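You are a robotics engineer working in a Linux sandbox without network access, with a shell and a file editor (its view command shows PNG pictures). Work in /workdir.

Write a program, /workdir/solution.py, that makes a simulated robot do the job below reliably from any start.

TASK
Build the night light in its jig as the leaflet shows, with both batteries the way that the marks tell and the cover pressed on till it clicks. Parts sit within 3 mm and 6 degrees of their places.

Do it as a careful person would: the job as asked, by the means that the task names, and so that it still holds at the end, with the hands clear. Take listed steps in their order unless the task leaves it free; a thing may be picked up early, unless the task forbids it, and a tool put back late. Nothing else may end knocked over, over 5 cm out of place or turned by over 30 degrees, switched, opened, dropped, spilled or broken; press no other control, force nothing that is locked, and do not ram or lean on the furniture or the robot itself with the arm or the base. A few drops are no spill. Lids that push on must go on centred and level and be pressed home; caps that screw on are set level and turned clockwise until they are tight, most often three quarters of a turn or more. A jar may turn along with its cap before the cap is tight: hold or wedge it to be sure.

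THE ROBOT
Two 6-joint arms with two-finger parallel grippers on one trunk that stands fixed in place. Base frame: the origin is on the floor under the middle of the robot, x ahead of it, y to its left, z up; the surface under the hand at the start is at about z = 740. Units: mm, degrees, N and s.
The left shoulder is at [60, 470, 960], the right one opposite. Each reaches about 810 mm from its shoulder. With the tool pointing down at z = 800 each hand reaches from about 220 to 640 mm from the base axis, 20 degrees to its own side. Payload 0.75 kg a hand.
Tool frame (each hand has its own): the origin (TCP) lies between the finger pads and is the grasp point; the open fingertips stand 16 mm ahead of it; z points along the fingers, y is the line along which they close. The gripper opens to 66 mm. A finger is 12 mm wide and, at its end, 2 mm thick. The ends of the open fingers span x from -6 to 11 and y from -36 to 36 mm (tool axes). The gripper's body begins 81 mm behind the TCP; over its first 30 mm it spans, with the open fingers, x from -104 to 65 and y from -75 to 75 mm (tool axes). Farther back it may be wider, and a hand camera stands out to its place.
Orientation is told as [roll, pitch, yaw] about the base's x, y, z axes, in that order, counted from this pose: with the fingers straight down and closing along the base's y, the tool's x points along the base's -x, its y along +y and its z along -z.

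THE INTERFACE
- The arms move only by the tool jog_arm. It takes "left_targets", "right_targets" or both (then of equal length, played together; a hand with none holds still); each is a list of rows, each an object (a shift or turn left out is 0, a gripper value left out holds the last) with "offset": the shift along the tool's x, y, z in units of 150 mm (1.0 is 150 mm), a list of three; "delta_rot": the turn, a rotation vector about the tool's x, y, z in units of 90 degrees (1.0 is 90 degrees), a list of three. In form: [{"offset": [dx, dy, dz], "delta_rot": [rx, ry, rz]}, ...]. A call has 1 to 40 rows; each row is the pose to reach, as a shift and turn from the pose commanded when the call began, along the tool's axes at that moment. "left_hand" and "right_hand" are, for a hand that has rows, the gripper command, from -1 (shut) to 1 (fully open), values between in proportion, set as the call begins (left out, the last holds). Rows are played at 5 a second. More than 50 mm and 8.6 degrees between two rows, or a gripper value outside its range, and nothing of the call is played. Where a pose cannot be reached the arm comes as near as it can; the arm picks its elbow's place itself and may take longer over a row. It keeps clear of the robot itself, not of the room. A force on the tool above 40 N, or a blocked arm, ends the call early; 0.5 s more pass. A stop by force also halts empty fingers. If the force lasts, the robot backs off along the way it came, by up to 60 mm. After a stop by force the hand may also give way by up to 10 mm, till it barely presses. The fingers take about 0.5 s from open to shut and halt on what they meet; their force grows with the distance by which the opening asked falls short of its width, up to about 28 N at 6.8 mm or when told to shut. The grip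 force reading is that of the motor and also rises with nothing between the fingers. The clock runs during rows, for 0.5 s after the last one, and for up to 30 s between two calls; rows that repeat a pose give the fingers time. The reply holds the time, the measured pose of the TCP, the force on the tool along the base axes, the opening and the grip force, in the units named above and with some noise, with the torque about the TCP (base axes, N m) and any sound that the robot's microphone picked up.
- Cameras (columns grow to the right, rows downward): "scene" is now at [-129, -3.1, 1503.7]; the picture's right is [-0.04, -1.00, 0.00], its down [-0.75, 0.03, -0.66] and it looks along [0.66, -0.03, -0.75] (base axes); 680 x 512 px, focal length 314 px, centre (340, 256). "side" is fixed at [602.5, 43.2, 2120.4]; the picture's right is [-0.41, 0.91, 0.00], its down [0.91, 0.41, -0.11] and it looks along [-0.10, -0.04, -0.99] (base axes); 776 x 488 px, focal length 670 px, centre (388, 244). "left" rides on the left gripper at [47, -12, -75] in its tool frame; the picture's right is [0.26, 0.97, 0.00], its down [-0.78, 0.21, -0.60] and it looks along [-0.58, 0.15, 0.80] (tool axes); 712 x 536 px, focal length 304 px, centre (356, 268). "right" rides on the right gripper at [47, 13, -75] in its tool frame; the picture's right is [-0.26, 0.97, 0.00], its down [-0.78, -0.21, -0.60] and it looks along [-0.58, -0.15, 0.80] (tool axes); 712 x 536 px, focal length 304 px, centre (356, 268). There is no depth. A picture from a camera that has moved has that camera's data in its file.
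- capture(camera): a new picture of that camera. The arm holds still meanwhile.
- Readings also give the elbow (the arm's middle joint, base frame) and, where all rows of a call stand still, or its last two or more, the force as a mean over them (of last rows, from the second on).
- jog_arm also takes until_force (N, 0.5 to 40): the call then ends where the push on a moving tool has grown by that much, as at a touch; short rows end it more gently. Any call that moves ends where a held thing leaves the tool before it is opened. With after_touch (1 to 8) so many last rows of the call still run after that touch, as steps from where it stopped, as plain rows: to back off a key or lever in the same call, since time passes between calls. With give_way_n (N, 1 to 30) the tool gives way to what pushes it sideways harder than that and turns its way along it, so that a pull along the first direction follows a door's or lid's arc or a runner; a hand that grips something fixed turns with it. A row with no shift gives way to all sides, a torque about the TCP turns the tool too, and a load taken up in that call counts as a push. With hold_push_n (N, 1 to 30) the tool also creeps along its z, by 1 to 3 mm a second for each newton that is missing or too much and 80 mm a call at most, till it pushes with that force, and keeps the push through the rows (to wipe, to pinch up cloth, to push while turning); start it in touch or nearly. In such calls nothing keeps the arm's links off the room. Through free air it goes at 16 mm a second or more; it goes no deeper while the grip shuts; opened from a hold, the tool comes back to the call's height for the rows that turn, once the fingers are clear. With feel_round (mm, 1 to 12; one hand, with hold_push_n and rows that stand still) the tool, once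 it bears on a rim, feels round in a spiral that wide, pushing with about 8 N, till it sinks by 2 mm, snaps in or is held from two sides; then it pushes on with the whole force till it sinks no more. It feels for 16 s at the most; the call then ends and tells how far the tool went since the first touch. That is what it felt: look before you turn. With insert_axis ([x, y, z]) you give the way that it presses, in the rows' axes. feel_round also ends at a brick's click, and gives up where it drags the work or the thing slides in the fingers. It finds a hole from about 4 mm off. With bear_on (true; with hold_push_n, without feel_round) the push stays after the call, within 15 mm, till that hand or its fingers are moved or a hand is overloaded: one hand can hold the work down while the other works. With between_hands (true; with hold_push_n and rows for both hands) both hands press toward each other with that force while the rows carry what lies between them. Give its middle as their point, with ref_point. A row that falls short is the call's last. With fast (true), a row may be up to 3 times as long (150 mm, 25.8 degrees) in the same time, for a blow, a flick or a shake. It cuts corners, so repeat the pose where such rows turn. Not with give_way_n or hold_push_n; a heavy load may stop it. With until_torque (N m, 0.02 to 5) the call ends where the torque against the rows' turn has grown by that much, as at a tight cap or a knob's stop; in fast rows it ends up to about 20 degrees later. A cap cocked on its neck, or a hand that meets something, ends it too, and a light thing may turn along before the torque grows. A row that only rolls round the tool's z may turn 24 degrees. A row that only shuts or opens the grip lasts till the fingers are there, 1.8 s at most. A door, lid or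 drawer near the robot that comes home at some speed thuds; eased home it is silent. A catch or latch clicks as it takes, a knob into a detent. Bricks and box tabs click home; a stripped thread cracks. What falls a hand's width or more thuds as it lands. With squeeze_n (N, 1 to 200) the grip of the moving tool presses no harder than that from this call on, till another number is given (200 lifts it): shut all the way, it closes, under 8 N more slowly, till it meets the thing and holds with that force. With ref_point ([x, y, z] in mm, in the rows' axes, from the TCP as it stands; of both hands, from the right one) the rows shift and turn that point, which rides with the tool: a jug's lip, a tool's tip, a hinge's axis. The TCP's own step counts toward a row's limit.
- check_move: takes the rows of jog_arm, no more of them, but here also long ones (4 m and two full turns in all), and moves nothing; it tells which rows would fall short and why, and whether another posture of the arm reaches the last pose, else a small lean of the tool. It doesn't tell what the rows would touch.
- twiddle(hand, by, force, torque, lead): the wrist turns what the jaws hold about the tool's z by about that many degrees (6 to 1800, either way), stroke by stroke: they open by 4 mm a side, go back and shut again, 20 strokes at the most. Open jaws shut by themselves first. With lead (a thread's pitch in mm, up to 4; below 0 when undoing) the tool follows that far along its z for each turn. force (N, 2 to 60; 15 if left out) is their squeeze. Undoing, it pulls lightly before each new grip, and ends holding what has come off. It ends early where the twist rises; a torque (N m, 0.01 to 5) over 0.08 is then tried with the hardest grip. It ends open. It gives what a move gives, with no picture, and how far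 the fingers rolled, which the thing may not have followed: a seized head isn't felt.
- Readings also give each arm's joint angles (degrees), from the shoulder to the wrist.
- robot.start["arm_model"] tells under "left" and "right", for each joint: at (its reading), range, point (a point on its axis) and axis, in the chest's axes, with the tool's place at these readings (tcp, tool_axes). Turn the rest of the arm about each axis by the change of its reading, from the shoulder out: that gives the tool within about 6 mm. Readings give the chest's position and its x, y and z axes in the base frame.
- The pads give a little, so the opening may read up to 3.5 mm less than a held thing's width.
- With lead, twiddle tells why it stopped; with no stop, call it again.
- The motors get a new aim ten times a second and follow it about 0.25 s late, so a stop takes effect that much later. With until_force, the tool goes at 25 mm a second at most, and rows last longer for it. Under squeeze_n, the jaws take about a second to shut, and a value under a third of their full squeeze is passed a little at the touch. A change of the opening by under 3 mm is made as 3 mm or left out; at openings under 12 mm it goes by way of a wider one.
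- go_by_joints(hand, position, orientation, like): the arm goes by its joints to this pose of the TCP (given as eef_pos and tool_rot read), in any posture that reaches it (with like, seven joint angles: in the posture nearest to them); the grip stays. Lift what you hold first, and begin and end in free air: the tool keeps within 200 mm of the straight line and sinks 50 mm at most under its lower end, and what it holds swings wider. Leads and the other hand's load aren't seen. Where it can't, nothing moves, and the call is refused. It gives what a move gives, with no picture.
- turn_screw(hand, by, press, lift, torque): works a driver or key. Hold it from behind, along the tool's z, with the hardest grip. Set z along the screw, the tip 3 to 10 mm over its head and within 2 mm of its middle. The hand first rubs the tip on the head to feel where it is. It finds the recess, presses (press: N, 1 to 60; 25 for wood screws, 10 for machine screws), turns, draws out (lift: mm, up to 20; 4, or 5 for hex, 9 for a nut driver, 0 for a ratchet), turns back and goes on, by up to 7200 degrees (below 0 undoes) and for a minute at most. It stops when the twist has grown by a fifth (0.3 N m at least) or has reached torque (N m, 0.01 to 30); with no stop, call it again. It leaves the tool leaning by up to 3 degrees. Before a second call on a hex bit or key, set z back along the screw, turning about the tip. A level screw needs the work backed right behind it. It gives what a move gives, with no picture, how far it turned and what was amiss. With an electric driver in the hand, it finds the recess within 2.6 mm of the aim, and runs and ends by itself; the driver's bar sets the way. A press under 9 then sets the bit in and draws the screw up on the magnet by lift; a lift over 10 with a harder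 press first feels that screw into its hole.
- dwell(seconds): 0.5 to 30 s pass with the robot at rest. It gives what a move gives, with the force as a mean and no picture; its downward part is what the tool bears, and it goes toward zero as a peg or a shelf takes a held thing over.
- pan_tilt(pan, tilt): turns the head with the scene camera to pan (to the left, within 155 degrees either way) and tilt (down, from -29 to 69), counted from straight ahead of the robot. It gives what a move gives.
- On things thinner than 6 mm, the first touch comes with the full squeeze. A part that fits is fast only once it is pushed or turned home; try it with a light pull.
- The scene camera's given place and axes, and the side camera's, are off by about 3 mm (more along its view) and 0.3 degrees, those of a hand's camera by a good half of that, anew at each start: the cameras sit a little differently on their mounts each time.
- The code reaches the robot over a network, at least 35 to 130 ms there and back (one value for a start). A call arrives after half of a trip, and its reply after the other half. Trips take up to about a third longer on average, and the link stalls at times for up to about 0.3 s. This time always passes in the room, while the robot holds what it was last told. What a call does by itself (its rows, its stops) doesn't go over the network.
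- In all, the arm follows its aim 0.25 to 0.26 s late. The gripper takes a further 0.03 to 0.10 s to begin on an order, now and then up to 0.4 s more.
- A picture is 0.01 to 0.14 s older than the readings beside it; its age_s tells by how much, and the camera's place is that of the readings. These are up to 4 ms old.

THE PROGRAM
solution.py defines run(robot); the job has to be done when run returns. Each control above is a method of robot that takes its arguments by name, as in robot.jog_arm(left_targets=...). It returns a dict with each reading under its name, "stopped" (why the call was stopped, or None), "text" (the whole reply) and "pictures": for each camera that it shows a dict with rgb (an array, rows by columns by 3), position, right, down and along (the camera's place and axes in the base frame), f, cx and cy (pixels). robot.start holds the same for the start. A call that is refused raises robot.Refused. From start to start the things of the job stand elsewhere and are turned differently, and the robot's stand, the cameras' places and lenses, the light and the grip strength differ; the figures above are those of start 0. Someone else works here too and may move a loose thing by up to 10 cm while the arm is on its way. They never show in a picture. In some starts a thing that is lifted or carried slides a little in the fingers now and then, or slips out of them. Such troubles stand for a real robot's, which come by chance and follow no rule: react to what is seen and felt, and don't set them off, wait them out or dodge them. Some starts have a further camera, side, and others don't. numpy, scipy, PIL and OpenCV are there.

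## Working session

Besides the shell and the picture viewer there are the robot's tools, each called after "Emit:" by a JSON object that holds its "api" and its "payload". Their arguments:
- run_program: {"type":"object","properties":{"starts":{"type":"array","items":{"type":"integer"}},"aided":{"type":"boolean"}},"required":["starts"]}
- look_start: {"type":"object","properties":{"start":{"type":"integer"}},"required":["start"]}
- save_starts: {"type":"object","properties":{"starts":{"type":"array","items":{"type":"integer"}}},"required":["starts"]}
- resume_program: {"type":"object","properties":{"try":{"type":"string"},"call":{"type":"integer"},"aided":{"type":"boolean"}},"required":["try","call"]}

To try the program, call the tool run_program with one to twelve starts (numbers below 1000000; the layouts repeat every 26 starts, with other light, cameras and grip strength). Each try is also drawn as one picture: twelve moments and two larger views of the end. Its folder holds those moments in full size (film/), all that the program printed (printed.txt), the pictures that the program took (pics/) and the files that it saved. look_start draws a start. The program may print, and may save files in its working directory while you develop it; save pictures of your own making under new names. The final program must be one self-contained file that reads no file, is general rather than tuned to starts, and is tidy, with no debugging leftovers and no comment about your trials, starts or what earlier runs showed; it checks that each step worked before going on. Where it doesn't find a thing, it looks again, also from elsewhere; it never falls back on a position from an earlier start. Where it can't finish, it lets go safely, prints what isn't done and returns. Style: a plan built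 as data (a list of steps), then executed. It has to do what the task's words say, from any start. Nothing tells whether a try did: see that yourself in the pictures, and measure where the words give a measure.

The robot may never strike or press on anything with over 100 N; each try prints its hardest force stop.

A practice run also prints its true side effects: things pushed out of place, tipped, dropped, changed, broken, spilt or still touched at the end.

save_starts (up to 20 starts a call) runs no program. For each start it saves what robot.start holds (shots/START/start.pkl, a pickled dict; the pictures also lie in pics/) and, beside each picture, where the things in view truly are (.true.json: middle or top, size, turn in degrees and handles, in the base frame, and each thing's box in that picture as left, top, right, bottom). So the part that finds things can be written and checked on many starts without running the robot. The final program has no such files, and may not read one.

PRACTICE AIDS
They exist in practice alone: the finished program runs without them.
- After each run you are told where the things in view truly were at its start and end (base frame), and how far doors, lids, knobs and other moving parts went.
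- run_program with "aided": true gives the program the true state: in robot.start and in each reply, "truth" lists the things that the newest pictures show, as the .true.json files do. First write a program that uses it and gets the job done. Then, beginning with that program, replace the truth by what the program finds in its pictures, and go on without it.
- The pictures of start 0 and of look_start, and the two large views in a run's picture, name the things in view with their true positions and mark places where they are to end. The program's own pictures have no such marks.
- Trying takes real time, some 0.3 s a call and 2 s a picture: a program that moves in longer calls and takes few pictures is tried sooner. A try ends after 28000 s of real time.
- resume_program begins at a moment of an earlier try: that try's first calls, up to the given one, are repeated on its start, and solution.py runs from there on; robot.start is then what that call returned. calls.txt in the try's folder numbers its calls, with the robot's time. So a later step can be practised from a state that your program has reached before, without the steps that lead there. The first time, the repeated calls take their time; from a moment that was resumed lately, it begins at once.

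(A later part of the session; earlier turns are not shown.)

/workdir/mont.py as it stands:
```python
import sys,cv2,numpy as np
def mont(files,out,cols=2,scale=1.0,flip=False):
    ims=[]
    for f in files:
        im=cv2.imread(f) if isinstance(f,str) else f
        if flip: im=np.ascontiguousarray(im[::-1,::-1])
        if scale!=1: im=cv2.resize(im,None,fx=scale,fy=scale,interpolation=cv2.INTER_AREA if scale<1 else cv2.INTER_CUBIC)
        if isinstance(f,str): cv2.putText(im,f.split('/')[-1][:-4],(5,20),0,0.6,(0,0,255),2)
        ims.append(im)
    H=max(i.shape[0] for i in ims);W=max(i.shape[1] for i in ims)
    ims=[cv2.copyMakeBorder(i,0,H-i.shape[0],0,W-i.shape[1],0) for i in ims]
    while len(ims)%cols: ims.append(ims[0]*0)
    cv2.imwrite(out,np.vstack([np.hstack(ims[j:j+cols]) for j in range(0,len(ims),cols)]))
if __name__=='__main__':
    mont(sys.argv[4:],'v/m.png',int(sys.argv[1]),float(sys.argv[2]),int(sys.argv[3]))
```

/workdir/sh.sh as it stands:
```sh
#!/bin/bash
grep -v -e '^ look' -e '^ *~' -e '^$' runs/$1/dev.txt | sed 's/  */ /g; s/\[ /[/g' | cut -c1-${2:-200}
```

```bash
cd /workdir && cat src/f_eyes.py src/h_hands.py
```

```text
# ---------------------------------------------------------------- looking

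FIXED = spread(9, 9, 0.7, 0.15, 0.15, 3)
IN_SLOT = spread(1, 0.6, 0.4, 3, 0.4, 0.6)
LET_GO = spread(1.5, 1, 1.5, 1.5, 2, 1)
NUDGED = spread(0.1, 0.1, 0.1, 0.2, 0.2, 0.1)
BENT = spread(3, 3, 3, 1, 1, 1)
PADS, TAPER = frame((3, 0, 10)), 0.09
PINCHED = spread(1, 0.4, 1, 1, 2, 0.7)
SLID = spread(5, 0.8, 5, 2, 8, 1.5)
GREEN = -8 * X
END_FOR_END = placed(*2 * GREEN, 180)
FEW = 12


def loose_doubt(name):
    return spread(8, 8, 5, 0.1 if name in BATTERIES else 4, 10 if name in BATTERIES else 4, 9)


def pad_doubt(hold, doubt):
    """Carries a doubt about a held part from the finger pads to the part's own frame."""
    lever = adjoint(inv(hold) @ PADS)
    return lever @ doubt @ lever.T


class Eyes:
    """Takes pictures and keeps the belief in step with them."""

    def __init__(self, arms, belief, kinds):
        self.arms, self.belief, self.kinds = arms, belief, kinds
        self.whites, self.mounts, self.votes, self.slots, self.spare_leads = {}, {}, {}, {}, {}
        self.fixed, self.view = set(FIXTURES), None

    def known(self):
        return [name for name in self.kinds if name in self.belief.local]

    def in_hand(self, name):
        return self.belief.parent[name] in ("left hand", "right hand")

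    def update(self):
        for side in SIDES:
            self.belief.follow(side, self.arms[side].joints)

    def capture(self, side):
        view = View(self.arms.picture(side), self.whites.get(side))
        self.whites[side], arm = view.white, self.arms[side]
        if side not in self.mounts:
            self.mounts[side] = inv(tool_at(side, arm.joints)) @ view.pose
            self.belief.put(f"{side} camera", self.mounts[side], MOUNT_ERROR, f"{side} hand")
        arm.joints = sharpen(side, arm.joints, view.pose @ inv(self.mounts[side]))
        self.update()
        return view

    def scene(self, camera, side=None, without=()):
        """All that is known, as shapes and poses in the frame of a camera at that pose."""
        shapes = [(ROOM, np.eye(4))]
        shapes += [(self.kinds[name].solids, self.belief.pose(name)) for name in self.known() if name not in without]
        for owner in SIDES:
            if f"{owner} hand" not in without:
                fingers = finger_solids(round(2 * self.arms[owner].gap) / 2)
                shapes.append((fingers + GRIPPER_BODY * (owner != side), self.belief.pose(f"{owner} hand")))
        return [(solids, inv(camera) @ pose) for solids, pose in shapes]

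    def fit(self, view, side, name):
        """The best match near where the belief has a thing, from several beginnings where that is vague."""
        camera, kind = f"{side} camera", self.kinds.get(name)
        solids = kind.solids if kind else finger_solids(round(2 * self.arms[side].gap) / 2)
        guess, doubt = self.belief.relative(camera, name), self.belief.relative_doubt(camera, name) + MODEL_ERROR
        match = partial(Fit, view, solids, guess, doubt, self.scene(self.belief.pose(camera), side, (name,)))
        fits, best = [match(guess, 1)], partial(max, key=attrgetter("merit"))
        if fits[0].expected < FEW:
            return fits[0]
        if fits[0].share < 0.8:
            scale = np.repeat([1, np.radians(solids[0].radius)], 3)
            sizes, ways = np.linalg.eigh(doubt * np.outer(scale, scale))
            fits += [match(guess @ from_twist(sign * np.sqrt(size) * way / scale), 0.6)
                     for size, way in zip(sizes[3:], ways.T[3:]) if size > 2.5 ** 2 for sign in (-1.3, 1.3)]
        for echo in kind.echoes if kind else ():
            if unit(echo) @ doubt[:3, :3] @ unit(echo) > 1.5 ** 2:
                pose = best(fits).pose
                fits += [match(pose @ frame(sign * echo), 0.3) for sign in (-1, 1)]
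        return best(fits)

    def suspect(self, side, name):
        """Which frame may have moved, and how much, when a thing is not quite where it should be."""
        if name in ("tray", "rack"):
            return name, FIXED
        if name in self.fixed or name not in self.kinds:
            return f"{side} hand", BENT
        return name, pad_doubt(self.belief.local[name], SLID) if self.in_hand(name) else loose_doubt(name)

    def is_twin(self, name, pose):
        """Whether a battery that seems to be at this pose is only the other one, in its bay."""
        return name in BATTERIES and any(np.linalg.norm(apply(pose, GREEN) - apply(self.belief.pose(other), GREEN)) < 12
                                         for other in self.fixed.intersection(BATTERIES) - {name})

    def track(self, view, side, name):
        """Refines a thing's pose. True if it was seen, False if it is missing, None if it is out of sight."""
        camera = f"{side} camera"
        if np.linalg.norm(self.belief.relative(camera, name)[:3, 3]) > 420:
            return None
        movable = name in self.kinds and name not in self.fixed
        if movable:
            self.belief.loosen(name, pad_doubt(self.belief.local[name], NUDGED) if self.in_hand(name) else NUDGED)
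        fit = self.fit(view, side, name)
        edge_on = name in PANES and abs(unit(self.belief.relative(name, camera)[:3, 3] - 40 * Z)[1]) < 0.3
        if fit.expected < FEW or edge_on and (fit.share < 0.8 or fit.surprise > 3):
            return None
        if fit.share < (0.92 if movable and self.kinds[name].echoes else 0.7) or fit.surprise > 3.5:
            doubt = self.belief.doubt.copy()
            self.belief.loosen(*self.suspect(side, name))
            second = self.fit(view, side, name)
            gain = min(0.15 * fit.count, 0.4 * (fit.expected - fit.count)) + 4 if fit.surprise <= 3.5 else -fit.count / 4
            if second.share > 0.62 and second.count > fit.count + gain:
                fit = second
            else:
                self.belief.doubt = doubt
        if fit.share < 0.55 or fit.surprise > 5 or self.is_twin(name, self.belief.pose(camera) @ fit.pose):
            return False
        self.belief.learn(camera, name, fit)
        if movable and self.belief.parent[name] is None:
            self.ground(name)
        return True

    def floor(self, name, pose):
        """The heights that a part's origin would have on each bit of the ground under and round it."""
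        corners = self.kinds[name].hull[0].corners
        (length, width, _), bottom = corners.max(0) + 5, corners[:, 2].min()
        eye = pose[:3, 3] + 3000 * Z
        rays = unit(apply(pose, grid(np.linspace(-length, length, 45), np.linspace(-width, width, 7), bottom)) - eye)
        others = [(self.kinds[other].hull, self.belief.pose(other)) for other in self.known()
                  if other != name and not self.in_hand(other)]
        return eye[2] + cast(others + [(ROOM, np.eye(4))], eye, rays)[0] * rays[:, 2] - bottom

    def ground(self, name):
        """Takes in that a loose thing lies flat, where all the ground round it is of one height."""
        pose = self.belief.pose(name)
        heights = self.floor(name, pose)
        flat = placed(*pose[:2, 3], heights.mean(), heading(pose))
        if np.ptp(heights) < 1.5 and pose[2, 3] < flat[2, 3] + 6 and apart(pose, flat)[1] < 6:
            self.belief.tell(None, name, flat, (99, 99, 0.4, 0.4, 0.4, 99))

    def settle(self, name, place, camera):
        """Slides a place that was found in a picture along the line of sight, to the heights where the part may rest."""
        sight = place[:3, 3] - camera[:3, 3]
        low, high = np.clip(np.percentile(self.floor(name, place), (30, 94)) - place[2, 3], -16, 30)
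        usual = np.clip(0, low, high)
        return [frame(sight * rise / sight[2]) @ place for rise in ((usual, high) if high > usual + 4 else (usual,))]

    def sample(self, view, side, name, points):
        """Tones at points of a thing; not a number where they are out of the picture or hidden by something else."""
        camera = self.belief.pose(f"{side} camera")
        seen = apply(inv(camera) @ self.belief.pose(name), points)
        depth = cast(self.scene(camera, side, (name,)), np.zeros(3), unit(seen))[0]
        visible = view.inside(view.project(seen)) & (depth > np.linalg.norm(seen, axis=1) - 12)
        return np.where(visible[:, None], tone(view.colours(view.project(seen))), np.nan)

    def whiter_end(self, view, side, name):
        """Above zero if a battery's white cap is at the end where the belief has it, below if at the other."""
        eye = self.belief.relative(name, f"{side} camera")[:3, 3]
        across = unit(np.cross(X, eye))
        facing = [7 * (np.sin(angle) * across + np.cos(angle) * np.cross(across, X)) for angle in np.linspace(-0.6, 0.6, 5)]
        merits = []
        for places in ((12, 15, 18, 21), (-28, -31, -34, -37)):
            cap, flanks = (self.sample(view, side, name, np.vstack([grid(places, (0,), 0) + shift for shift in shifts]))
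                           for shifts in (facing, (-10 * across, 10 * across)))
            cap, flanks = cap[~np.isnan(cap[:, 0])], flanks[~np.isnan(flanks[:, 0])]
            if len(cap) < 6 or len(flanks) < 2:
                return 0.0
            light, *hues = np.median(cap, 0)
            merits.append(light - flanks[:, 0].mean() - 5 * max(np.linalg.norm(hues) - 0.02, 0))
        return merits[0] - merits[1]

    def check_ends(self, view, side, name):
        """Swaps the ends of a battery in the belief if most pictures speak for that; its green part stays in place."""
        votes = self.votes.get(name, 0) + np.clip(self.whiter_end(view, side, name), -0.4, 0.4)
        self.votes[name] = min(abs(votes), 0.8)
        if votes < 0:
            self.belief.put(name, self.belief.local[name] @ END_FOR_END, spread(2, 2, 2, 0.1, 3, 3), self.belief.parent[name])
            self.track(view, side, name)

    def redness(self, side, x):
        """How red the chassis is, in the last picture, where a mark at x would be."""
        spots = np.vstack([grid(x + np.arange(-4, 4.1), y + np.arange(-4, 4.1), 18) for y in (-MARK_SIDE, MARK_SIDE)])
        reds = np.sort(np.nan_to_num(self.sample(self.view, side, "jig", spots)[:, 1]))
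        return reds[-12:].mean()

    def look(self, side, *names):
        """Takes a picture and tracks the fixtures and these things; tells what track does for the last one."""
        self.view, seen = self.capture(side), {}
        for name in dict.fromkeys(FIXTURES + names):
            seen[name] = self.track(self.view, side, name) if name in self.belief.local else None
            if name in BATTERIES and seen[name] and self.belief.pose(name)[2, 3] < TABLE_TOP + 18 and not self.in_hand(name):
                self.check_ends(self.view, side, name)
        return seen[names[-1]] if names else None

    def forget(self, name):
        self.belief.forget(name)
        self.votes.pop(name, None)

    def take_hold(self, side, name):
        """Takes in that the fingers have shut on a part: they centre it, and turn a thin one square to them."""
        hold = self.belief.relative(f"{side} hand", name)
        across = hold[:3, np.argmax(np.abs(hold[1, :3]))]
        slant = np.degrees(np.cross(across, Y) * np.sign(across[1]))
        if self.arms[side].gap < 20:
            hold, slant = PADS @ frame(axes=turn(slant)) @ inv(PADS) @ hold, 0
        points = np.vstack([grid((-2, 3, 8), np.arange(-45, 45, 0.1), z) for z in range(-16, 17, 2)])
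        _, ys, zs = points[self.kinds[name].hull[0].clearance(apply(inv(hold), points)) < 0].T
        if len(ys):
            hold = frame(-Y * (np.max(ys + TAPER * zs) + np.min(ys - TAPER * zs)) / 2) @ hold
        self.belief.put(name, hold, pad_doubt(hold, PINCHED * (1 + np.linalg.norm(slant) / 3)), f"{side} hand")

    def let_go(self, name, parent):
        """Takes in that a part now rests on the parent. A battery is round, so its z is taken to point up."""
        self.belief.hang(name, parent, LET_GO)
        if name in BATTERIES:
            roll = np.degrees(np.arctan2(*self.belief.pose(name)[2, 1:3]))
            self.belief.local[name] = self.belief.local[name] @ swing(0, -roll)
            self.votes[name] = min(self.votes.get(name, 0), 0.15)

    def hidden(self, view, camera, side, name):
        """The pixels that show the robot or another thing which could be taken for this one."""
        width, height = view.size
        pixels = np.stack(np.meshgrid(np.arange(2, width, 4), np.arange(2, height, 4)), -1).astype(float)
        scene = self.scene(camera, side, (name,) if name in FIXTURES else (name, "tray", "jig"))[1:]
        depth, paint = np.reshape(cast(scene, np.zeros(3), view.rays(pixels).reshape(-1, 3)), (2, *pixels.shape[:2]))
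        green = cv2.dilate(np.isin(paint, (PAINT["cell"], PAINT["green"])).astype(np.uint8), np.ones((3, 3), np.uint8))
        return cv2.resize(green | np.isfinite(depth), (width, height), interpolation=cv2.INTER_NEAREST) > 0

    def leads(self, view, camera, side, name):
        """The places where a picture may show a thing, the likeliest first."""
        places = hunt(view, camera, self.kinds[name], self.hidden(view, camera, side, name))
        return [lead for place in places for lead in self.settle(name, place, camera)] if self.kinds[name].holds else places

    def survey(self, names):
        """Finds things roughly with the head camera, and notes their less likely places too."""
        view = View(self.arms.picture("scene"))
        self.update()
        for name in names:
            self.spare_leads[name] = self.leads(view, view.pose, None, name)
            if self.spare_leads[name]:
                self.belief.put(name, self.spare_leads[name].pop(0), FIXED if name in FIXTURES else loose_doubt(name))
                if name == "rack":
                    self.sort_panes(view)

    def sort_panes(self, view):
        """Tells by their colours which pane stands in which slot of the rack."""
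        slots = [self.belief.pose("rack") @ slot for slot in RACK_SLOTS]

        def misfit(name, slot):
            pane = self.kinds[name].solids[0]
            points = grid((-30, -15, 15, 30), (0,), 0) + (0.72 * pane.corners[:, 2].max() - 6) * Z
            tones = tone(view.colours(view.project(apply(inv(view.pose) @ slot, points))))
            return np.minimum(mismatch(tones, pane.paint), 20).sum()

        order = min(permutations(PANES), key=lambda names: sum(map(misfit, names, slots)))
        self.slots = dict(zip(order, RACK_SLOTS))
        for name, slot in self.slots.items():
            self.belief.put(name, slot, IN_SLOT, "rack")

    def search(self, side, name):
        """Looks for a loose thing all over the last picture of a hand's camera; tells whether it is there."""
        camera, found = self.belief.pose(f"{side} camera"), []
        self.forget(name)
        places = self.leads(self.view, camera, side, name)
        for place in places + [place @ END_FOR_END for place in places if name in BATTERIES]:
            self.belief.put(name, place, loose_doubt(name))
            fit = self.fit(self.view, side, name)
            size = self.kinds[name].solids[0].radius * self.view.f / np.linalg.norm(fit.pose[:3, 3])
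            if fit.share > 0.62 and fit.count > max(FEW, size / 2) and not self.is_twin(name, camera @ fit.pose):
                found.append((fit.merit, camera @ fit.pose))
        self.forget(name)
        if found:
            self.belief.put(name, max(found, key=itemgetter(0))[1], loose_doubt(name) / 4)
        return bool(found)


# ---------------------------------------------------------------- moving

def line(start, end, pace):
    """Poses from start (left out) to end, at most pace mm or pace / 3 degrees apart."""
    twist = to_twist(inv(start) @ end)
    shares = np.linspace(0, 1, int(np.abs(twist * [1, 1, 1, 3, 3, 3]).max() / pace) + 2)[1:]
    return [start @ from_twist(share * twist) for share in shares]


class Hands:
    """Moves the hands, and what they hold, to poses in the belief. A node is any frame that rides on an arm."""

    def __init__(self, planner):
        self.planner, self.eyes, self.arms, self.belief = planner, planner.eyes, planner.arms, planner.belief

    def posture_for(self, side, node, pose):
        """The true posture that brings a node to a pose."""
        return joints_for(side, pose @ self.belief.relative(node, side))

    def wished(self, side, node):
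        """Where a node was last sent."""
        arm = self.arms[side]
        return tool_at(side, arm.sent - arm.trim + self.belief.local[side]) @ self.belief.relative(side, node)

    def height(self, node, goal):
        return self.belief.pose(node)[2, 3] - goal[2, 3]

    def follow(self, side, postures, calm=0):
        self.arms.follow(side, postures - self.belief.local[side], calm)
        self.eyes.update()

    def grip(self, side, gap):
        if gap == 0 or abs(self.arms[side].gap - gap) > 1.5:
            self.arms.grip(side, gap)
            self.eyes.update()

    def travel(self, side, posture, alone=False):
        """Goes through free air; if there is no way, it first rises and then sends the other arm off."""
        remedies = [lambda: self.rise(side, 30)] + [lambda: self.park(OTHER[side], True)] * (not alone)
        while (way := self.planner.route(side, posture, self.arms[side].gap)) is None:
            if not remedies:
                raise Trouble(f"the {side} arm has no free way")
            remedies.pop()()
        self.arms[side].trim = np.zeros(6)
        self.follow(side, way)

    def park(self, side, alone=False):
        if np.abs(self.arms[side].joints - PARKED).max() > 8:
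            self.travel(side, PARKED, alone)

    def watch(self, side, point, towards, distance, avoid=()):
        """Takes an empty hand to where its camera looks at a point, if there is such a place, and opens it wide."""
        posture = self.planner.viewpoint(side, point, towards, distance, self.planner.obstacles() + list(avoid))
        if posture is not None:
            self.travel(side, posture)
            self.grip(side, 66)

    def slide(self, side, node, goal, pace=4.0):
        self.follow(side, self.posture_for(side, node, np.array(line(self.wished(side, node), goal, pace))))

    def rise(self, side, height):
        start = self.wished(side, side)
        poses = line(start, raised(start, height / 3), 3) + line(raised(start, height / 3), raised(start, height), 8)
        self.follow(side, self.posture_for(side, side, np.array(poses)))

    def come(self, side, node, goal, drop=9.0):
        """Comes straight down onto a pose from drop above it; so the joints' friction always acts the same way."""
        start, top = self.wished(side, node), raised(goal, drop)
        if apart(start, goal)[1] > 15 or self.planner.strain(side, self.posture_for(side, node, goal), 1.4 * LEEWAY) > 60:
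            raise Trouble(f"the {side} arm can't get there from where it stands")
        lifted, descent = raised(start, max(top[2, 3] - start[2, 3], 0)), line(top, goal, 2.3)
        poses = line(start, lifted, 5) + line(lifted, top, 5) + [top] + descent
        self.follow(side, self.posture_for(side, node, np.array(poses)), len(descent))

    def trim(self, side, node, goal, share):
        """Takes up a share of how far a node lies beside a pose, for the next moves."""
        arm, level = self.arms[side], raised(goal, self.height(node, goal))
        trim = arm.trim + share * (self.posture_for(side, node, level) - self.planner.posture(side))
        arm.trim = trim / max(np.abs(trim).max() / 1.5, 1)

    def sink(self, side, node, goal):
        """Lowers a node till it is at a pose, or till something holds it up."""
        lag = 0.0
        while (height := self.height(node, goal)) > 0.7 and lag < 5:
            step = np.clip(height + 0.5, 2, 4)
            self.slide(side, node, raised(self.wished(side, node), -step), 2.3)
            gain = height - self.height(node, goal)
            lag = lag + step - gain if gain < step / 2 else 0.0
```

View /workdir/runs/028_start95/film.png

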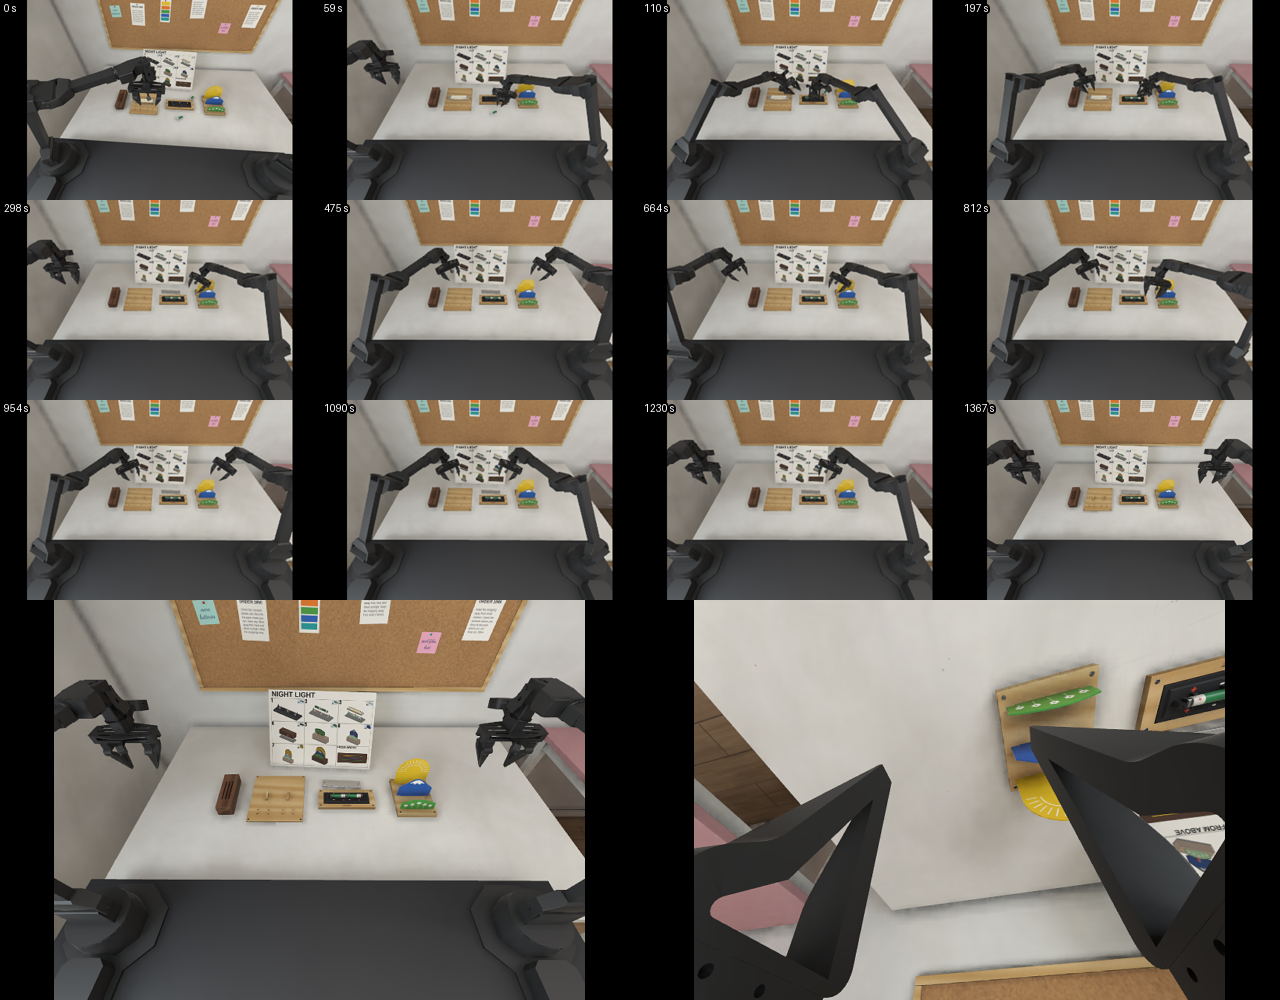

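```bash
cd /workdir && ./sh.sh 028_start95 200 | sed -n 30,75p; ls runs/028_start95 runs/028_start95/film | head -40
```

```text
 misfit 24 over 28.3 beside 2.1 [0.7 -1.9 28.2 -0.4 -0.1 -0.3] vs truth [-2.3 -4.9 0.3] 0.4
 ?26 second battery True 0.67 of 71 s0.5 / 0.69 of 71 s0.4 moved [0.2 -0.1 0.5 -0.1 -1.1 0.4] vs truth [-2.3 -5. 0.5] 0.7
 ?27 tray True 0.64 of 27 s0.6 / 1.00 of 27 s0.3 moved [0.4 0. -0. -0. -0. -0.9] 
 ?28 second battery True 0.64 of 71 s0.2 / 0.65 of 71 s0.3 moved [-0. 0. -0. -0. -0.1 0.1] vs truth [-2.6 -4.8 0.6] 0.8
 peck [-0.5 0.7 2.9 0. 0.6 0.3]
 misfit 32 over 3.5 beside 1.0 [-0.6 0.8 3.1 -0.1 1. 0.1] vs truth [-2.7 -3.9 0.2] 0.6
 !#91 jog_arm 11 heard: snap
 pushed (6, 11) True moved [0.2 -0.2 -4.3]
 - release #92
== 6 seat light bar #94
 - locate #94
 plan light bar left w36/47 cost 1.6 along 0 z 2 lean 6 cam up roll 0 REST [340. 0.] -90 (12 s)
 - pick #96
 gap 34.6 F 32.6 off plan [0.4 -0.1 -2.6 -0.2 -0.1 -0.1]
 - lay_down #108
 - release #113
 - locate #115
 plan light bar right w36/47 cost 1.7 along -1 z 3 lean -12 cam up roll 0 (1 s)
 - pick #118
 gap 34.6 F 33.0 off plan [0.2 0. -0.7 0.1 -0. 0. ]
 - insert #130
 !#131 jog_arm stopped in row 13 (right hand): the held thing left the tool; the commanded pose is now the measured one
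 TROUBLE #131 the right arm was stopped: stopped in row 13 (right hand): the held thing left the tool; the commanded pose is now the measured one
 - release #132
 - locate #134
 ?42 light bar False 0.19 of 400 s3.0 / 0.25 of 395 s2.3 moved [0. 0. 0. 0. 0. 0.] vs truth [204.8 -103. 88.8] -1.6
 search 42 light bar False 
 survey 43 (#140) light 586 -208 -95
 ?44 light bar False 0.03 of 327 s1.7 / 0.04 of 296 s1.3 moved [0. 0. 0. 0. 0. 0.] vs truth [243.7 -208.6 -13.6] -6.2
 search 44 light bar False 
 ?45 light bar False 0.09 of 401 s2.6 / 0.04 of 384 s1.9 moved [0. 0. 0. 0. 0. 0.] vs truth [260.9 -214.6 -13.6] 12.6
 search 45 light bar False 
 ?46 light bar False 0.04 of 299 s1.7 / 0.06 of 207 s1.7 moved [0. 0. 0. 0. 0. 0.] vs truth [220.7 -211.4 -13.6] -28.5
 search 46 light bar False 
 search 47 light bar False 
 search 48 light bar False 
 search 49 light bar False 
 search 50 light bar False 
 search 51 light bar False 
 search 52 light bar False 
 search 53 light bar False 
 search 54 light bar False 
 TROUBLE #162 the light bar is nowhere to be seen
 - locate #162
 survey 55 (#166) light 585 -207 -96
 ?56 light bar False 0.06 of 284 s1.8 / 0.07 of 222 s1.4 moved [0. 0. 0. 0. 0. 0.] vs truth [242.8 -208.4 -13.6] -6.7
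runs/028_start95:
calls.txt
dev.txt
film
film.png
log.pkl
pics
printed.txt
solution.py

runs/028_start95/film:
00_0s.png
01_59s.png
02_110s.png
03_197s.png
04_298s.png
05_475s.png
06_664s.png
07_812s.png
08_954s.png
09_1090s.png
10_1230s.png
11_1367s.png
```

```bash
cd /workdir && cat src/g_planner.py; cat ov.py
```

```text
# ---------------------------------------------------------------- planning

LEANS = np.arange(-72, 73, 6)
BERTH, TIGHT, LEEWAY = 18.0, -0.5, 0.25
LIFTS = sorted(product([(0, 0)] + list(product((7, 14, 24), (0, 1))), repeat=2),
               key=lambda pair: sum(angle * (1 + 0.3 * fold) for angle, fold in pair))
REST_PLACES = [(x, y, yaw) for x in (340, 400) for y in range(-180, 181, 60) for yaw in range(-90, 90, 30)]
RELAY_COST = 5.0
FREE_SIGHT = unit(np.array([-0.27, 0.0, 1.0]))


@dataclass
class Carry:
    """One pick and put: the tool's pose on the part, the fingers' gap before and in the hold, and the pick's stance.

    The part comes from the pose source and is bound for the pose place on the thing base (None: the table).
    """
    name: str
    cost: float
    side: str
    grip: np.ndarray
    opening: float
    width: float
    stance: np.ndarray
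    source: np.ndarray
    base: str = None
    place: np.ndarray = None
    setbacks: int = 0


@dataclass
class Leg:
    """One end of a carry: for each stance and grip the tool's pose and its cost.

    For each grip, the fingers have to miss the obstacles while open to the gap, and the others once shut to the width.
    """
    tools: np.ndarray
    costs: np.ndarray
    gaps: np.ndarray
    widths: np.ndarray
    obstacles: list
    others: list
    leeway: float


def grips_of(holds, margins=((0, 0),), slants=()):
    """Tool poses in the part's frame, with their openings, widths and costs. Both fingertips reach down to the hold."""
    grips = []
    rolls = [(swing(0, angle), np.sin(np.radians(abs(angle))), cost) for angle, cost in either_way(slants)]
    for lean, flip in product(LEANS, (0, 180)):
        tool = swing(1, lean) @ frame(axes=TOOL_DOWN) @ swing(2, flip) @ frame((-3, 0, -12))
        tool = raised(tool, -apply(tool, [(-2, 0, 16), (8, 0, 16)])[:, 2].min())
        awkward = (lean / 45) ** 2 + max(-tool[2, 0], 0) * 2.5
        for (x, y, z, yaw, width, cost), (roll, sine, slant_cost) in product(holds, rolls):
            pose = placed(x, y, z - sine * width / 2, yaw) @ roll @ tool
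            grips += [(pose, width + margin, width, awkward + cost + slant_cost + extra) for margin, extra in margins]
    return [np.array(column) for column in zip(*grips)]


def release_gap(width):
    return np.clip(width + 7, 13, 66)


class Planner:
    """Chooses grips, viewpoints and routes. Postures here are true ones: readings plus their errors."""

    def __init__(self, eyes):
        self.eyes, self.arms, self.belief, self.kinds = eyes, eyes.arms, eyes.belief, eyes.kinds
        self.grips = {name: grips_of(kind.holds, kind.margins, kind.slants) for name, kind in self.kinds.items() if kind.holds}
        self.gripper, self.shunned = gripper_points(), {side: [] for side in SIDES}
        self.skins = {name: skin(self.kinds[name].hull, 8) for name in self.grips}

    def posture(self, side):
        return self.arms[side].joints + self.belief.local[side]

    def strain(self, side, postures, leeway=0.0):
        return strain(postures - self.belief.local[side], leeway)

    def shun(self, side):
        """Makes postures like an arm's present one dearer, so that a fresh try goes another way."""
        self.shunned[side].append(wrist_of(self.belief.pose(side)))

    def held(self, side):
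        return next((name for name in self.eyes.known() if self.belief.parent[name] == f"{side} hand"), None)

    def obstacles(self, without=()):
        names = [name for name in self.eyes.known()
                 if name not in without and name not in (self.held("left"), self.held("right"))]
        return [(ROOM, np.eye(4))] + [(self.kinds[name].hull, self.belief.pose(name)) for name in names]

    def arm_as_obstacle(self, side, posture=None):
        frames, part = links(side, self.posture(side) if posture is None else posture), self.held(side)
        shapes = [(finger_solids(round(self.arms[side].gap)) + GRIPPER_BODY, frames[6]),
                  ([box(0, 0, 80, 90, -30, FOREARM + 40, "finger")], frames[2])]
        return shapes + ([(self.kinds[part].hull, frames[6] @ self.belief.local[part])] if part else [])

    def clearance(self, side, postures, gap, obstacles, load=None, far=30.0):
        """The least room that the arm, and the points of a load on it, have in each posture, up to far."""
        points, shifts, radii = self.gripper
        if load is not None:
            points, shifts, radii = np.vstack([points, load]), np.vstack([shifts, 0 * load]), np.r_[radii, 0 * load[:, 0]]
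        points = points + np.reshape(gap, (-1, 1, 1)) * shifts
        frames = links(side, np.atleast_2d(postures))
        forearm = np.linspace(frames[2][:, :3, 3], frames[3][:, :3, 3], 9, axis=1)
        hand = points @ np.swapaxes(frames[6][:, :3, :3], 1, 2) + frames[6][:, None, :3, 3]
        room = np.full(len(hand), float(far))
        for points, radii in ((hand, radii), (forearm, np.full(9, 48.0))):
            (xs, ys, zs), reach = np.moveaxis(points, -1, 0).copy(), radii.max() + far
            for solids, pose in obstacles:
                corners = apply(pose, np.vstack([solid.corners for solid in solids]))
                low, high = corners.min(0) - reach, corners.max(0) + reach
                rows, columns = np.nonzero((zs < high[2]) & (zs > low[2]) & (xs < high[0]) & (xs > low[0])
                                           & (ys < high[1]) & (ys > low[1]))
                if len(rows):
                    local = apply(inv(pose), points[rows, columns])
                    np.minimum.at(room, rows, np.min([solid.clearance(local) for solid in solids], 0) - radii[columns])
        return room

    def route(self, side, goal, gap):
        """Postures from here to the goal that keep clear of everything, or None."""
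        start, part = self.posture(side), self.held(side)
        load = apply(self.belief.local[part], self.skins[part]) if part else None
        other_arm = self.arm_as_obstacle(OTHER[side])
        obstacles = self.obstacles() + other_arm
        ends = self.clearance(side, [start, goal], gap, obstacles, load)
        if ends[1] < 0 or self.clearance(side, goal, gap, other_arm, load)[0] < BERTH:
            return None
        for lifts in LIFTS:
            tops = [end + angle * np.array([0, -1 - 0.6 * fold, 1.3 * fold, 0, 0.3 * fold, 0])
                    for end, (angle, fold) in zip((start, goal), lifts)]
            stops = [start, *tops, goal]
            way = np.vstack([between(side, a, b, 24) for a, b in zip(stops, stops[1:]) if np.any(a != b)] or [[goal]])
            tools = tool_at(side, np.vstack([start, way]))
            gone = np.cumsum([sum(apart(a, b) * np.array([1, 2])) for a, b in zip(tools, tools[1:])])
            wanted = np.minimum(BERTH, np.minimum(ends[0] + 0.15 * gone, ends[1] + 0.15 * (gone[-1] - gone)) - 2)
            if np.all(self.clearance(side, way, gap, obstacles, load) >= wanted):
                return way
        return None

    def crowding(self, side, leg, stances, grips, rise):
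        """The cost of coming down by rise onto each of these choices of a leg, and of shutting the fingers there."""
        tools, room, least = leg.tools[stances, grips], np.full(len(grips), 60.0), TIGHT - 6 * leg.leeway
        checks = [(lift, leg.gaps, leg.obstacles, 0) for lift in np.unique(np.linspace(0, rise, 3))]
        for lift, gaps, obstacles, slack in checks + [(0, leg.widths, leg.others, 0.5)] * (rise > 0):
            free = np.flatnonzero(room >= least)
            for batch in (free[first:first + 200] for first in range(0, len(free), 200)):
                postures = joints_for(side, raised(tools[batch], lift))
                found = self.clearance(side, postures, gaps[grips[batch]], obstacles, far=3)
                room[batch] = np.minimum(room[batch], found + slack)
        return np.where(room < least, np.inf, np.maximum(3 - room, 0) ** 2 / 2)

    def leg(self, side, name, pose, stances, grips, gaps, widths, others, own=(), leeway=0.0):
        turns, costs = stances
        tools = pose @ turns[:, None] @ grips
        strains = [[self.strain(side, joints_for(side, raised(row, rise)), leeway) for row in tools]
                   for rise in (0, self.kinds[name].headroom)]
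        dislike = sum(5 * np.exp(-np.sum((wrist_of(tools) - wrist)[..., :2] ** 2, -1) / 30 ** 2) for wrist in self.shunned[side])
        return Leg(tools, costs[:, None] + np.maximum(*strains) + dislike, gaps, widths, others + list(own), others, leeway)

    def cheapest(self, side, name, legs, grip_costs, limit=np.inf):
        """The cost, the best grip and a stance for each leg, or None.

        Crowding is slow to reckon and so is added only where it may change the choice.
        """
        checked = [np.zeros(leg.costs.shape, bool) for leg in legs]
        while True:
            totals = grip_costs + sum(leg.costs.min(0) for leg in legs)
            grips = np.argsort(totals)[:40]
            grips = grips[totals[grips] < limit]
            if not len(grips):
                return None
            stances = [np.argmin(leg.costs[:, grips], 0) for leg in legs]
            waiting = [~done[stance, grips] for done, stance in zip(checked, stances)]
            if not any(wait[0] for wait in waiting):
                return totals[grips[0]], grips[0], [stance[0] for stance in stances]
            for leg, done, stance, wait in zip(legs, checked, stances, waiting):
                chosen = stance[wait], grips[wait]
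                leg.costs[chosen] += self.crowding(side, leg, *chosen, self.kinds[name].headroom)
                done[chosen] = True

    def carry(self, name, source, target, limit=np.inf, without=()):
        """The best way for one hand to take a part from one pose to another."""
        kind, (grips, openings, widths, costs) = self.kinds[name], self.grips[name]
        others, best = self.obstacles((name, *without)), None
        for side in SIDES:
            legs = [self.leg(side, name, source, kind.picks, grips, openings, widths, others, [(kind.hull, source)]),
                    self.leg(side, name, target, kind.puts, grips, release_gap(widths), widths, others)]
            found = self.cheapest(side, name, legs, costs, best.cost if best else limit)
            if found:
                cost, grip, (stance, _) = found
                best = Carry(name, cost, side, grips[grip], openings[grip], widths[grip], kind.picks[0][stance], source)
        return best

    def rests(self, name):
        """Poses on free parts of the table, near the robot."""
        kind, others = self.kinds[name], self.obstacles((name,))[1:]
        for (x, y, yaw), end in product(REST_PLACES, (0,) if kind.two_ended else (0, 180)):
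            rest = placed(x, y, TABLE_TOP - kind.hull[0].corners[:, 2].min(), yaw + end)
            points = apply(rest, self.skins[name])
            if points[:, 0].min() > 280 and all(solid.clearance(apply(inv(pose), points)).min() > 30
                                                for solids, pose in others for solid in solids):
                yield rest

    def relay(self, name, target, limit=np.inf):
        """The first of two carries to the target, by way of a place on the table."""
        kind, (grips, openings, widths, costs), others = self.kinds[name], self.grips[name], self.obstacles((name,))
        source, rests, hopes, best = self.belief.pose(name), list(self.rests(name)), 0, None
        for pose, turns, gaps in ((source, kind.picks, openings), (target, kind.puts, release_gap(widths))):
            cheapest = np.full(len(rests), np.inf)
            for side in SIDES:
                leg = self.leg(side, name, pose, turns, grips, gaps, widths, others)
                totals = costs + leg.costs.min(0)
                usable = np.argsort(totals)[:min(3000, np.isfinite(totals).sum())]
                totals = totals[usable] + np.minimum(self.crowding(side, leg, leg.costs.argmin(0)[usable], usable, 0), 30)
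                cheapest = np.minimum(cheapest, [np.min(totals + self.strain(side, joints_for(side, rest @ grips[usable])),
                                                        initial=np.inf) for rest in rests])
            hopes += cheapest
        for hope, rest in sorted(zip(hopes, rests), key=itemgetter(0))[:8]:
            first = self.carry(name, source, rest, limit) if hope < limit else None
            second = first and self.carry(name, rest, target, limit - first.cost)
            if second:
                best, first.place, limit = first, rest, first.cost + second.cost - 1
        return best

    def first_carry(self, name, target):
        """The carry to make now: to the target, or to a place on the table from which that goes better."""
        direct = self.carry(name, self.belief.pose(name), target)
        limit = (direct.cost if direct else np.inf) - RELAY_COST
        return direct if name in PANES or limit < 3 else self.relay(name, target, limit) or direct

    def in_the_way(self, name, other):
        """Whether a part can't be taken anywhere as things are, but could without the other one."""
        source = self.belief.pose(name)
        return not self.carry(name, source, source) and bool(self.carry(name, source, source, without=(other,)))

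    def put(self, carry, target):
        """The cost and the stance with which the part in the hand gets best to a target, or None."""
        name, puts, widths = carry.name, self.kinds[carry.name].puts, np.array([carry.width])
        leg = self.leg(carry.side, name, target, puts, inv(self.belief.local[name])[None], release_gap(widths), widths,
                       self.obstacles(), leeway=LEEWAY)
        found = self.cheapest(carry.side, name, [leg], np.zeros(1))
        return found and (found[0], puts[0][found[2][0]])

    def nearest_rest(self, carry):
        """A free place on the table for the part in the hand, or else the one that it came from."""
        here = self.belief.pose(carry.name)
        rests = sorted(self.rests(carry.name), key=lambda rest: np.dot(apart(here, rest), [1, 2]))
        offers = [(put[0], rest) for rest in rests[:60] if (put := self.put(carry, rest))]
        return min(offers, key=itemgetter(0))[1] if offers else carry.source

    def touch(self, name, near):
        """A hand, its pose on a part and its gap for pressing that home, or None; the near hand is preferred."""
        kind, offers = self.kinds[name], []
        grips, gaps, _, costs = grips_of(kind.presses)
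        for side in SIDES:
            leg = self.leg(side, name, self.belief.pose(name), kind.picks, grips, gaps, gaps, self.obstacles((name,)))
            if found := self.cheapest(side, name, [leg], costs + 2 * (side != near)):
                cost, grip, (stance,) = found
                offers.append((cost, side, kind.picks[0][stance] @ grips[grip], gaps[grip]))
        return min(offers, key=itemgetter(0))[1:] if offers else None

    def viewpoint(self, side, point, towards, distance, obstacles):
        """A posture whose camera looks at a point from about this distance, about in this direction."""
        mount = self.belief.local[f"{side} camera"][:3, 3]
        azimuth, lean, twist, farther = np.array(list(product(
            range(0, 360, 30), range(0, 81, 16), range(0, 360, 20), (1, 1.2, 1.5, 1.9)))).T
        tools = swing(2, azimuth) @ swing(1, lean) @ swing(2, twist) @ frame(axes=TOOL_DOWN)
        sights = tools[:, :3, :3] @ FREE_SIGHT
        tools[:, :3, 3] = point - distance * farther[:, None] * sights - tools[:, :3, :3] @ mount
        postures = joints_for(side, tools)
        costs = 12 * np.sum((sights - unit(towards)) ** 2, 1) + 6 * (farther - 1) + self.strain(side, postures)
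        costs += np.abs(postures - self.posture(side)).max(1) / 60
        best = [index for index in np.argsort(costs)[:600] if np.isfinite(costs[index])]
        for first in range(0, len(best), 40):
            batch = postures[best[first:first + 40]]
            clear = self.clearance(side, batch, 66, obstacles) > BERTH + 6
            if clear.any():
                return batch[np.argmax(clear)]
        return None
"""python ov.py run look... : overlays"""
import pickle,sys,glob,os
from core import *
from mont import mont
np.set_printoptions(precision=2,suppress=True,linewidth=200)
class Fake: pass
def load(run): return pickle.load(open(glob.glob(f'/workdir/runs/{run}*/log.pkl')[0] if not os.path.exists(f'/workdir/runs/{run}') else f'/workdir/runs/{run}/log.pkl','rb'))
KINDS=make_kinds()
def restore(l,key='before'):
    st=l.get(key) or l['before']
    import copy;st=copy.deepcopy(st)
    arms=Arms.__new__(Arms);arms.arms={}
    for s,d in st['arms'].items(): a=Arm.__new__(Arm);a.__dict__=d;arms.arms[s]=a
    b=Belief.__new__(Belief);b.__dict__=st['belief']
    e=Eyes(arms,b,KINDS);e.whites=st['whites'];e.mounts=st['mounts'];e.__dict__.update(st.get('eyes',{}))
    pic=dict(l['pic']);pic['rgb']=cv2.imdecode(pic['rgb'],1)
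    return e,View(pic,st['whites'].get(l['side'])),pic
def draw(e,view,pic,side,names=None,scale=2,crop=None,size=None,lines=True):
    cam=view.pose if side=='scene' else e.belief.pose(side+' camera')
    im=cv2.resize(np.ascontiguousarray(pic['rgb'][:,:,::-1]),None,fx=scale,fy=scale,interpolation=cv2.INTER_CUBIC)
    for n in (names or e.known()+([side+' hand'] if side!='scene' else []))*lines:
        solids=e.kinds[n].solids if n in e.kinds else finger_solids(round(2*e.arms[side].gap)/2)
        if n=='leaflet': solids=[Solid(solids[0].corners[:4],solids[0].corners[4:],'led')]
        pts,pix,nor,paints,w=view.trace(solids,inv(cam)@e.belief.pose(n),e.scene(cam,side,(n,)),3)
        for p in pix: cv2.circle(im,tuple(np.round(((p+.5)*scale-.5)*8).astype(int)),7,(255,0,255) if n in FIXTURES else (0,0,255),-1,cv2.LINE_AA,3)
    if crop is not None:
        c=view.project(apply(inv(cam),crop))*scale;c=np.clip(c,np.array(size)/2,np.array(im.shape[1::-1])-np.array(size)/2)
        im=cv2.getRectSubPix(im,size,(float(round(c[0])),float(round(c[1]))))
    return im if side=='scene' else np.ascontiguousarray(im[::-1,::-1])
if __name__=='__main__':
    opts=dict(a.split('=') for a in sys.argv[1:] if '=' in a);ims=[]
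    for a in [a for a in sys.argv[1:] if '=' not in a]:
        if not a.isdigit(): L=load(a)['looks'];run=a;continue
        l=L[int(a)];e,view,pic=restore(l,opts.get('key','after'))
        at=opts.get('at');at=l['tracked'][-1] if at=='last' else at and next(n for n in e.known() if at in n)
        im=draw(e,view,pic,l['side'],None,float(opts.get('scale',1)),at and apply(e.belief.pose(at),[0,0,float(opts.get('z',0))]),tuple(map(int,opts.get('size','600x450').split('x'))),opts.get('lines','1')=='1')
        cv2.putText(im,run.split('start')[-1]+':'+a+l['side'][0],(5,20),0,0.6,(255,0,0),2);ims.append(im)
    mont(ims,'v/m.png',int(opts.get('cols',2)))
```

```bash
cd /workdir && python ov.py 028_start95 41 42 44 45 49 53 lines=0 cols=2 && tail -30 runs/028_start95/printed.txt | cut -c1-400
```

```text
Stopped because the light bar is nowhere to be seen. Not done: fit the light bar; fit the cover; fit the meadow pane; fit the mountain pane; fit the sun pane; take the hands clear
calls 554 pictures 235 real 2208 cpu 499 MB 337
```

View /workdir/v/m.png

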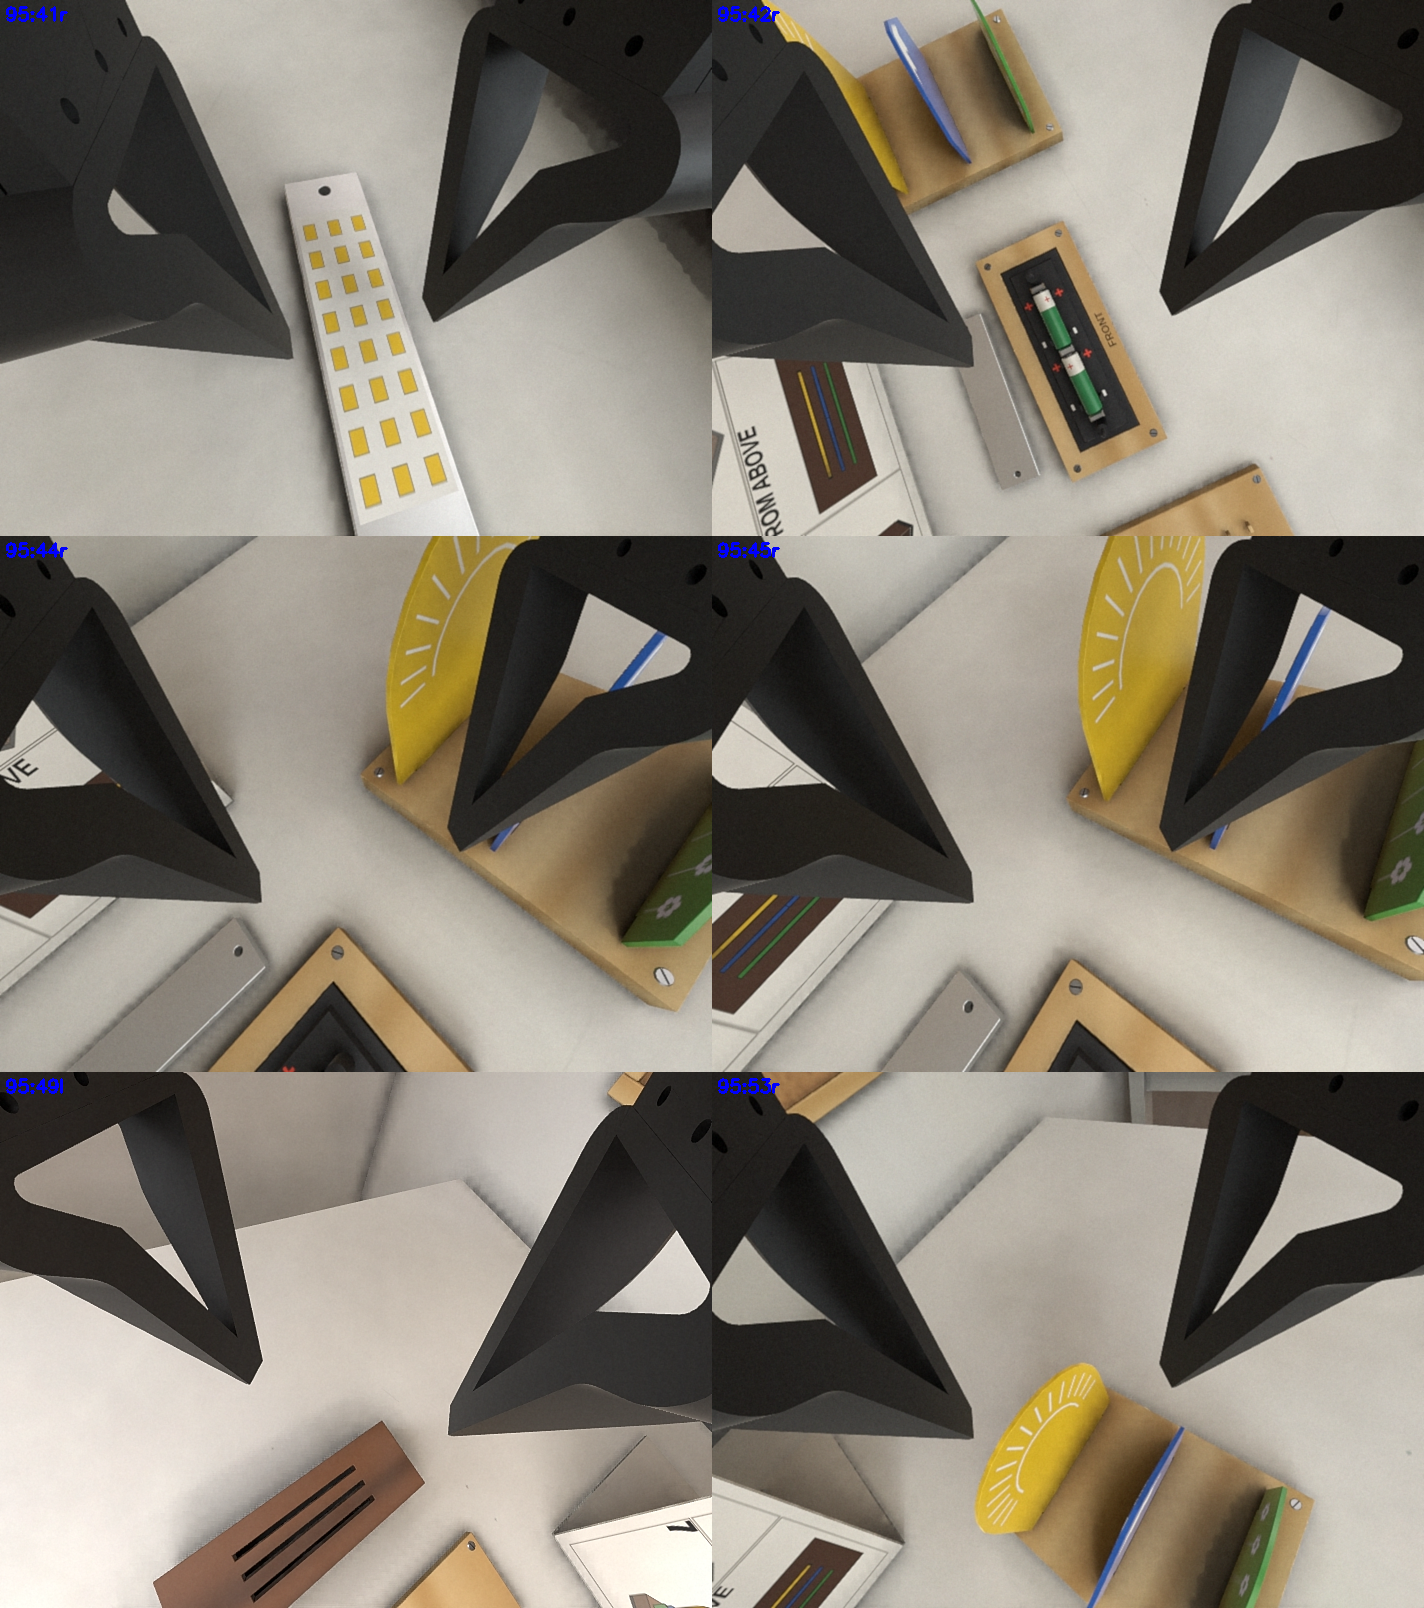

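```bash
cd /workdir && ./sh.sh 028_start90 220 | sed -n 18,50p; python ov.py 028_start90 29 30 31 32 33 34 at=second scale=2.5 size=480x400 cols=3
```

```text
 - locate #44
 ?14 first battery True 0.07 of 43 s0.1 / 1.00 of 42 s1.0 moved [0.7 -7.9 2.3 0. -0. -0. ] vs truth [2.3 3.6 -0.1] 1.0
 plan first battery right w14/25 cost 1.7 along -1 z -3 lean -18 cam up roll 0 (0 s)
 - pick #47
 gap 12.5 F 32.8 off plan [-0.5 0. -1.1 -0. -0.3 -0. ]
 - insert #59
 misfit 17 over 32.8 beside 2.5 [-0.4 2.2 32.7 0.5 0.3 -0.2] vs truth [0.5 3.4 -0.6] 0.2
 ?19 first battery True 0.68 of 71 s0.7 / 0.74 of 72 s0.4 moved [-0.9 -0.2 0.1 -0. 0.5 -0.1] vs truth [-0.1 4.2 -0.4] 0.1
 peck [-0.4 0. 4.6 0. -0. 0.2]
 misfit 25 over 4.5 beside 0.7 [-0.4 -0.5 4.4 -0.2 -0.4 0.4] vs truth [-0.2 4.4 -0.8] 0.7
 pushed (6, 11) False moved [0.7 0. -2.1]
 - release #78
 - locate #80
 ?27 first battery True 0.68 of 76 s0.7 / 0.90 of 76 s0.3 moved [0.7 -0.4 -1.4 0. -0.6 -0.1] vs truth [0.3 4. -1.3] 0.5
 misfit 27 over 2.0 beside 0.1 [0.1 -0. 1.9 0.3 0.2 0.1] vs truth [0.3 4. -1.3] 0.5
 misfit 27 over 2.0 beside 0.1 [0.1 -0. 1.9 0.3 0.2 0.1] vs truth [0.3 4. -1.3] 0.5
 - press #82
 !#94 jog_arm 14 heard: snap
 pushed (8, 14, 22, 30) True moved [-0.1 1. -4. ]
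== 5 seat second battery #96
 - locate #96
 plan second battery right w14/25 cost 3.3 along -4 z -3 lean 0 cam up roll -6 (1 s)
 - pick #99
 ?31 second battery True 0.66 of 58 s0.6 / 0.97 of 54 s0.9 moved [2.4 -0.4 -4.4 -0. -0.2 0.1] vs truth [2.5 5.7 -4.2] 0.7
 TROUBLE #111 the fingers missed the second battery
 - locate #111
 TROUBLE #114 neither hand can take the second battery to its seat
 - locate #114
 TROUBLE #116 neither hand can take the second battery to its seat
 - locate #116
 TROUBLE #118 neither hand can take the second battery to its seat
 - locate #118
 TROUBLE #120 neither hand can take the second battery to its seat
```

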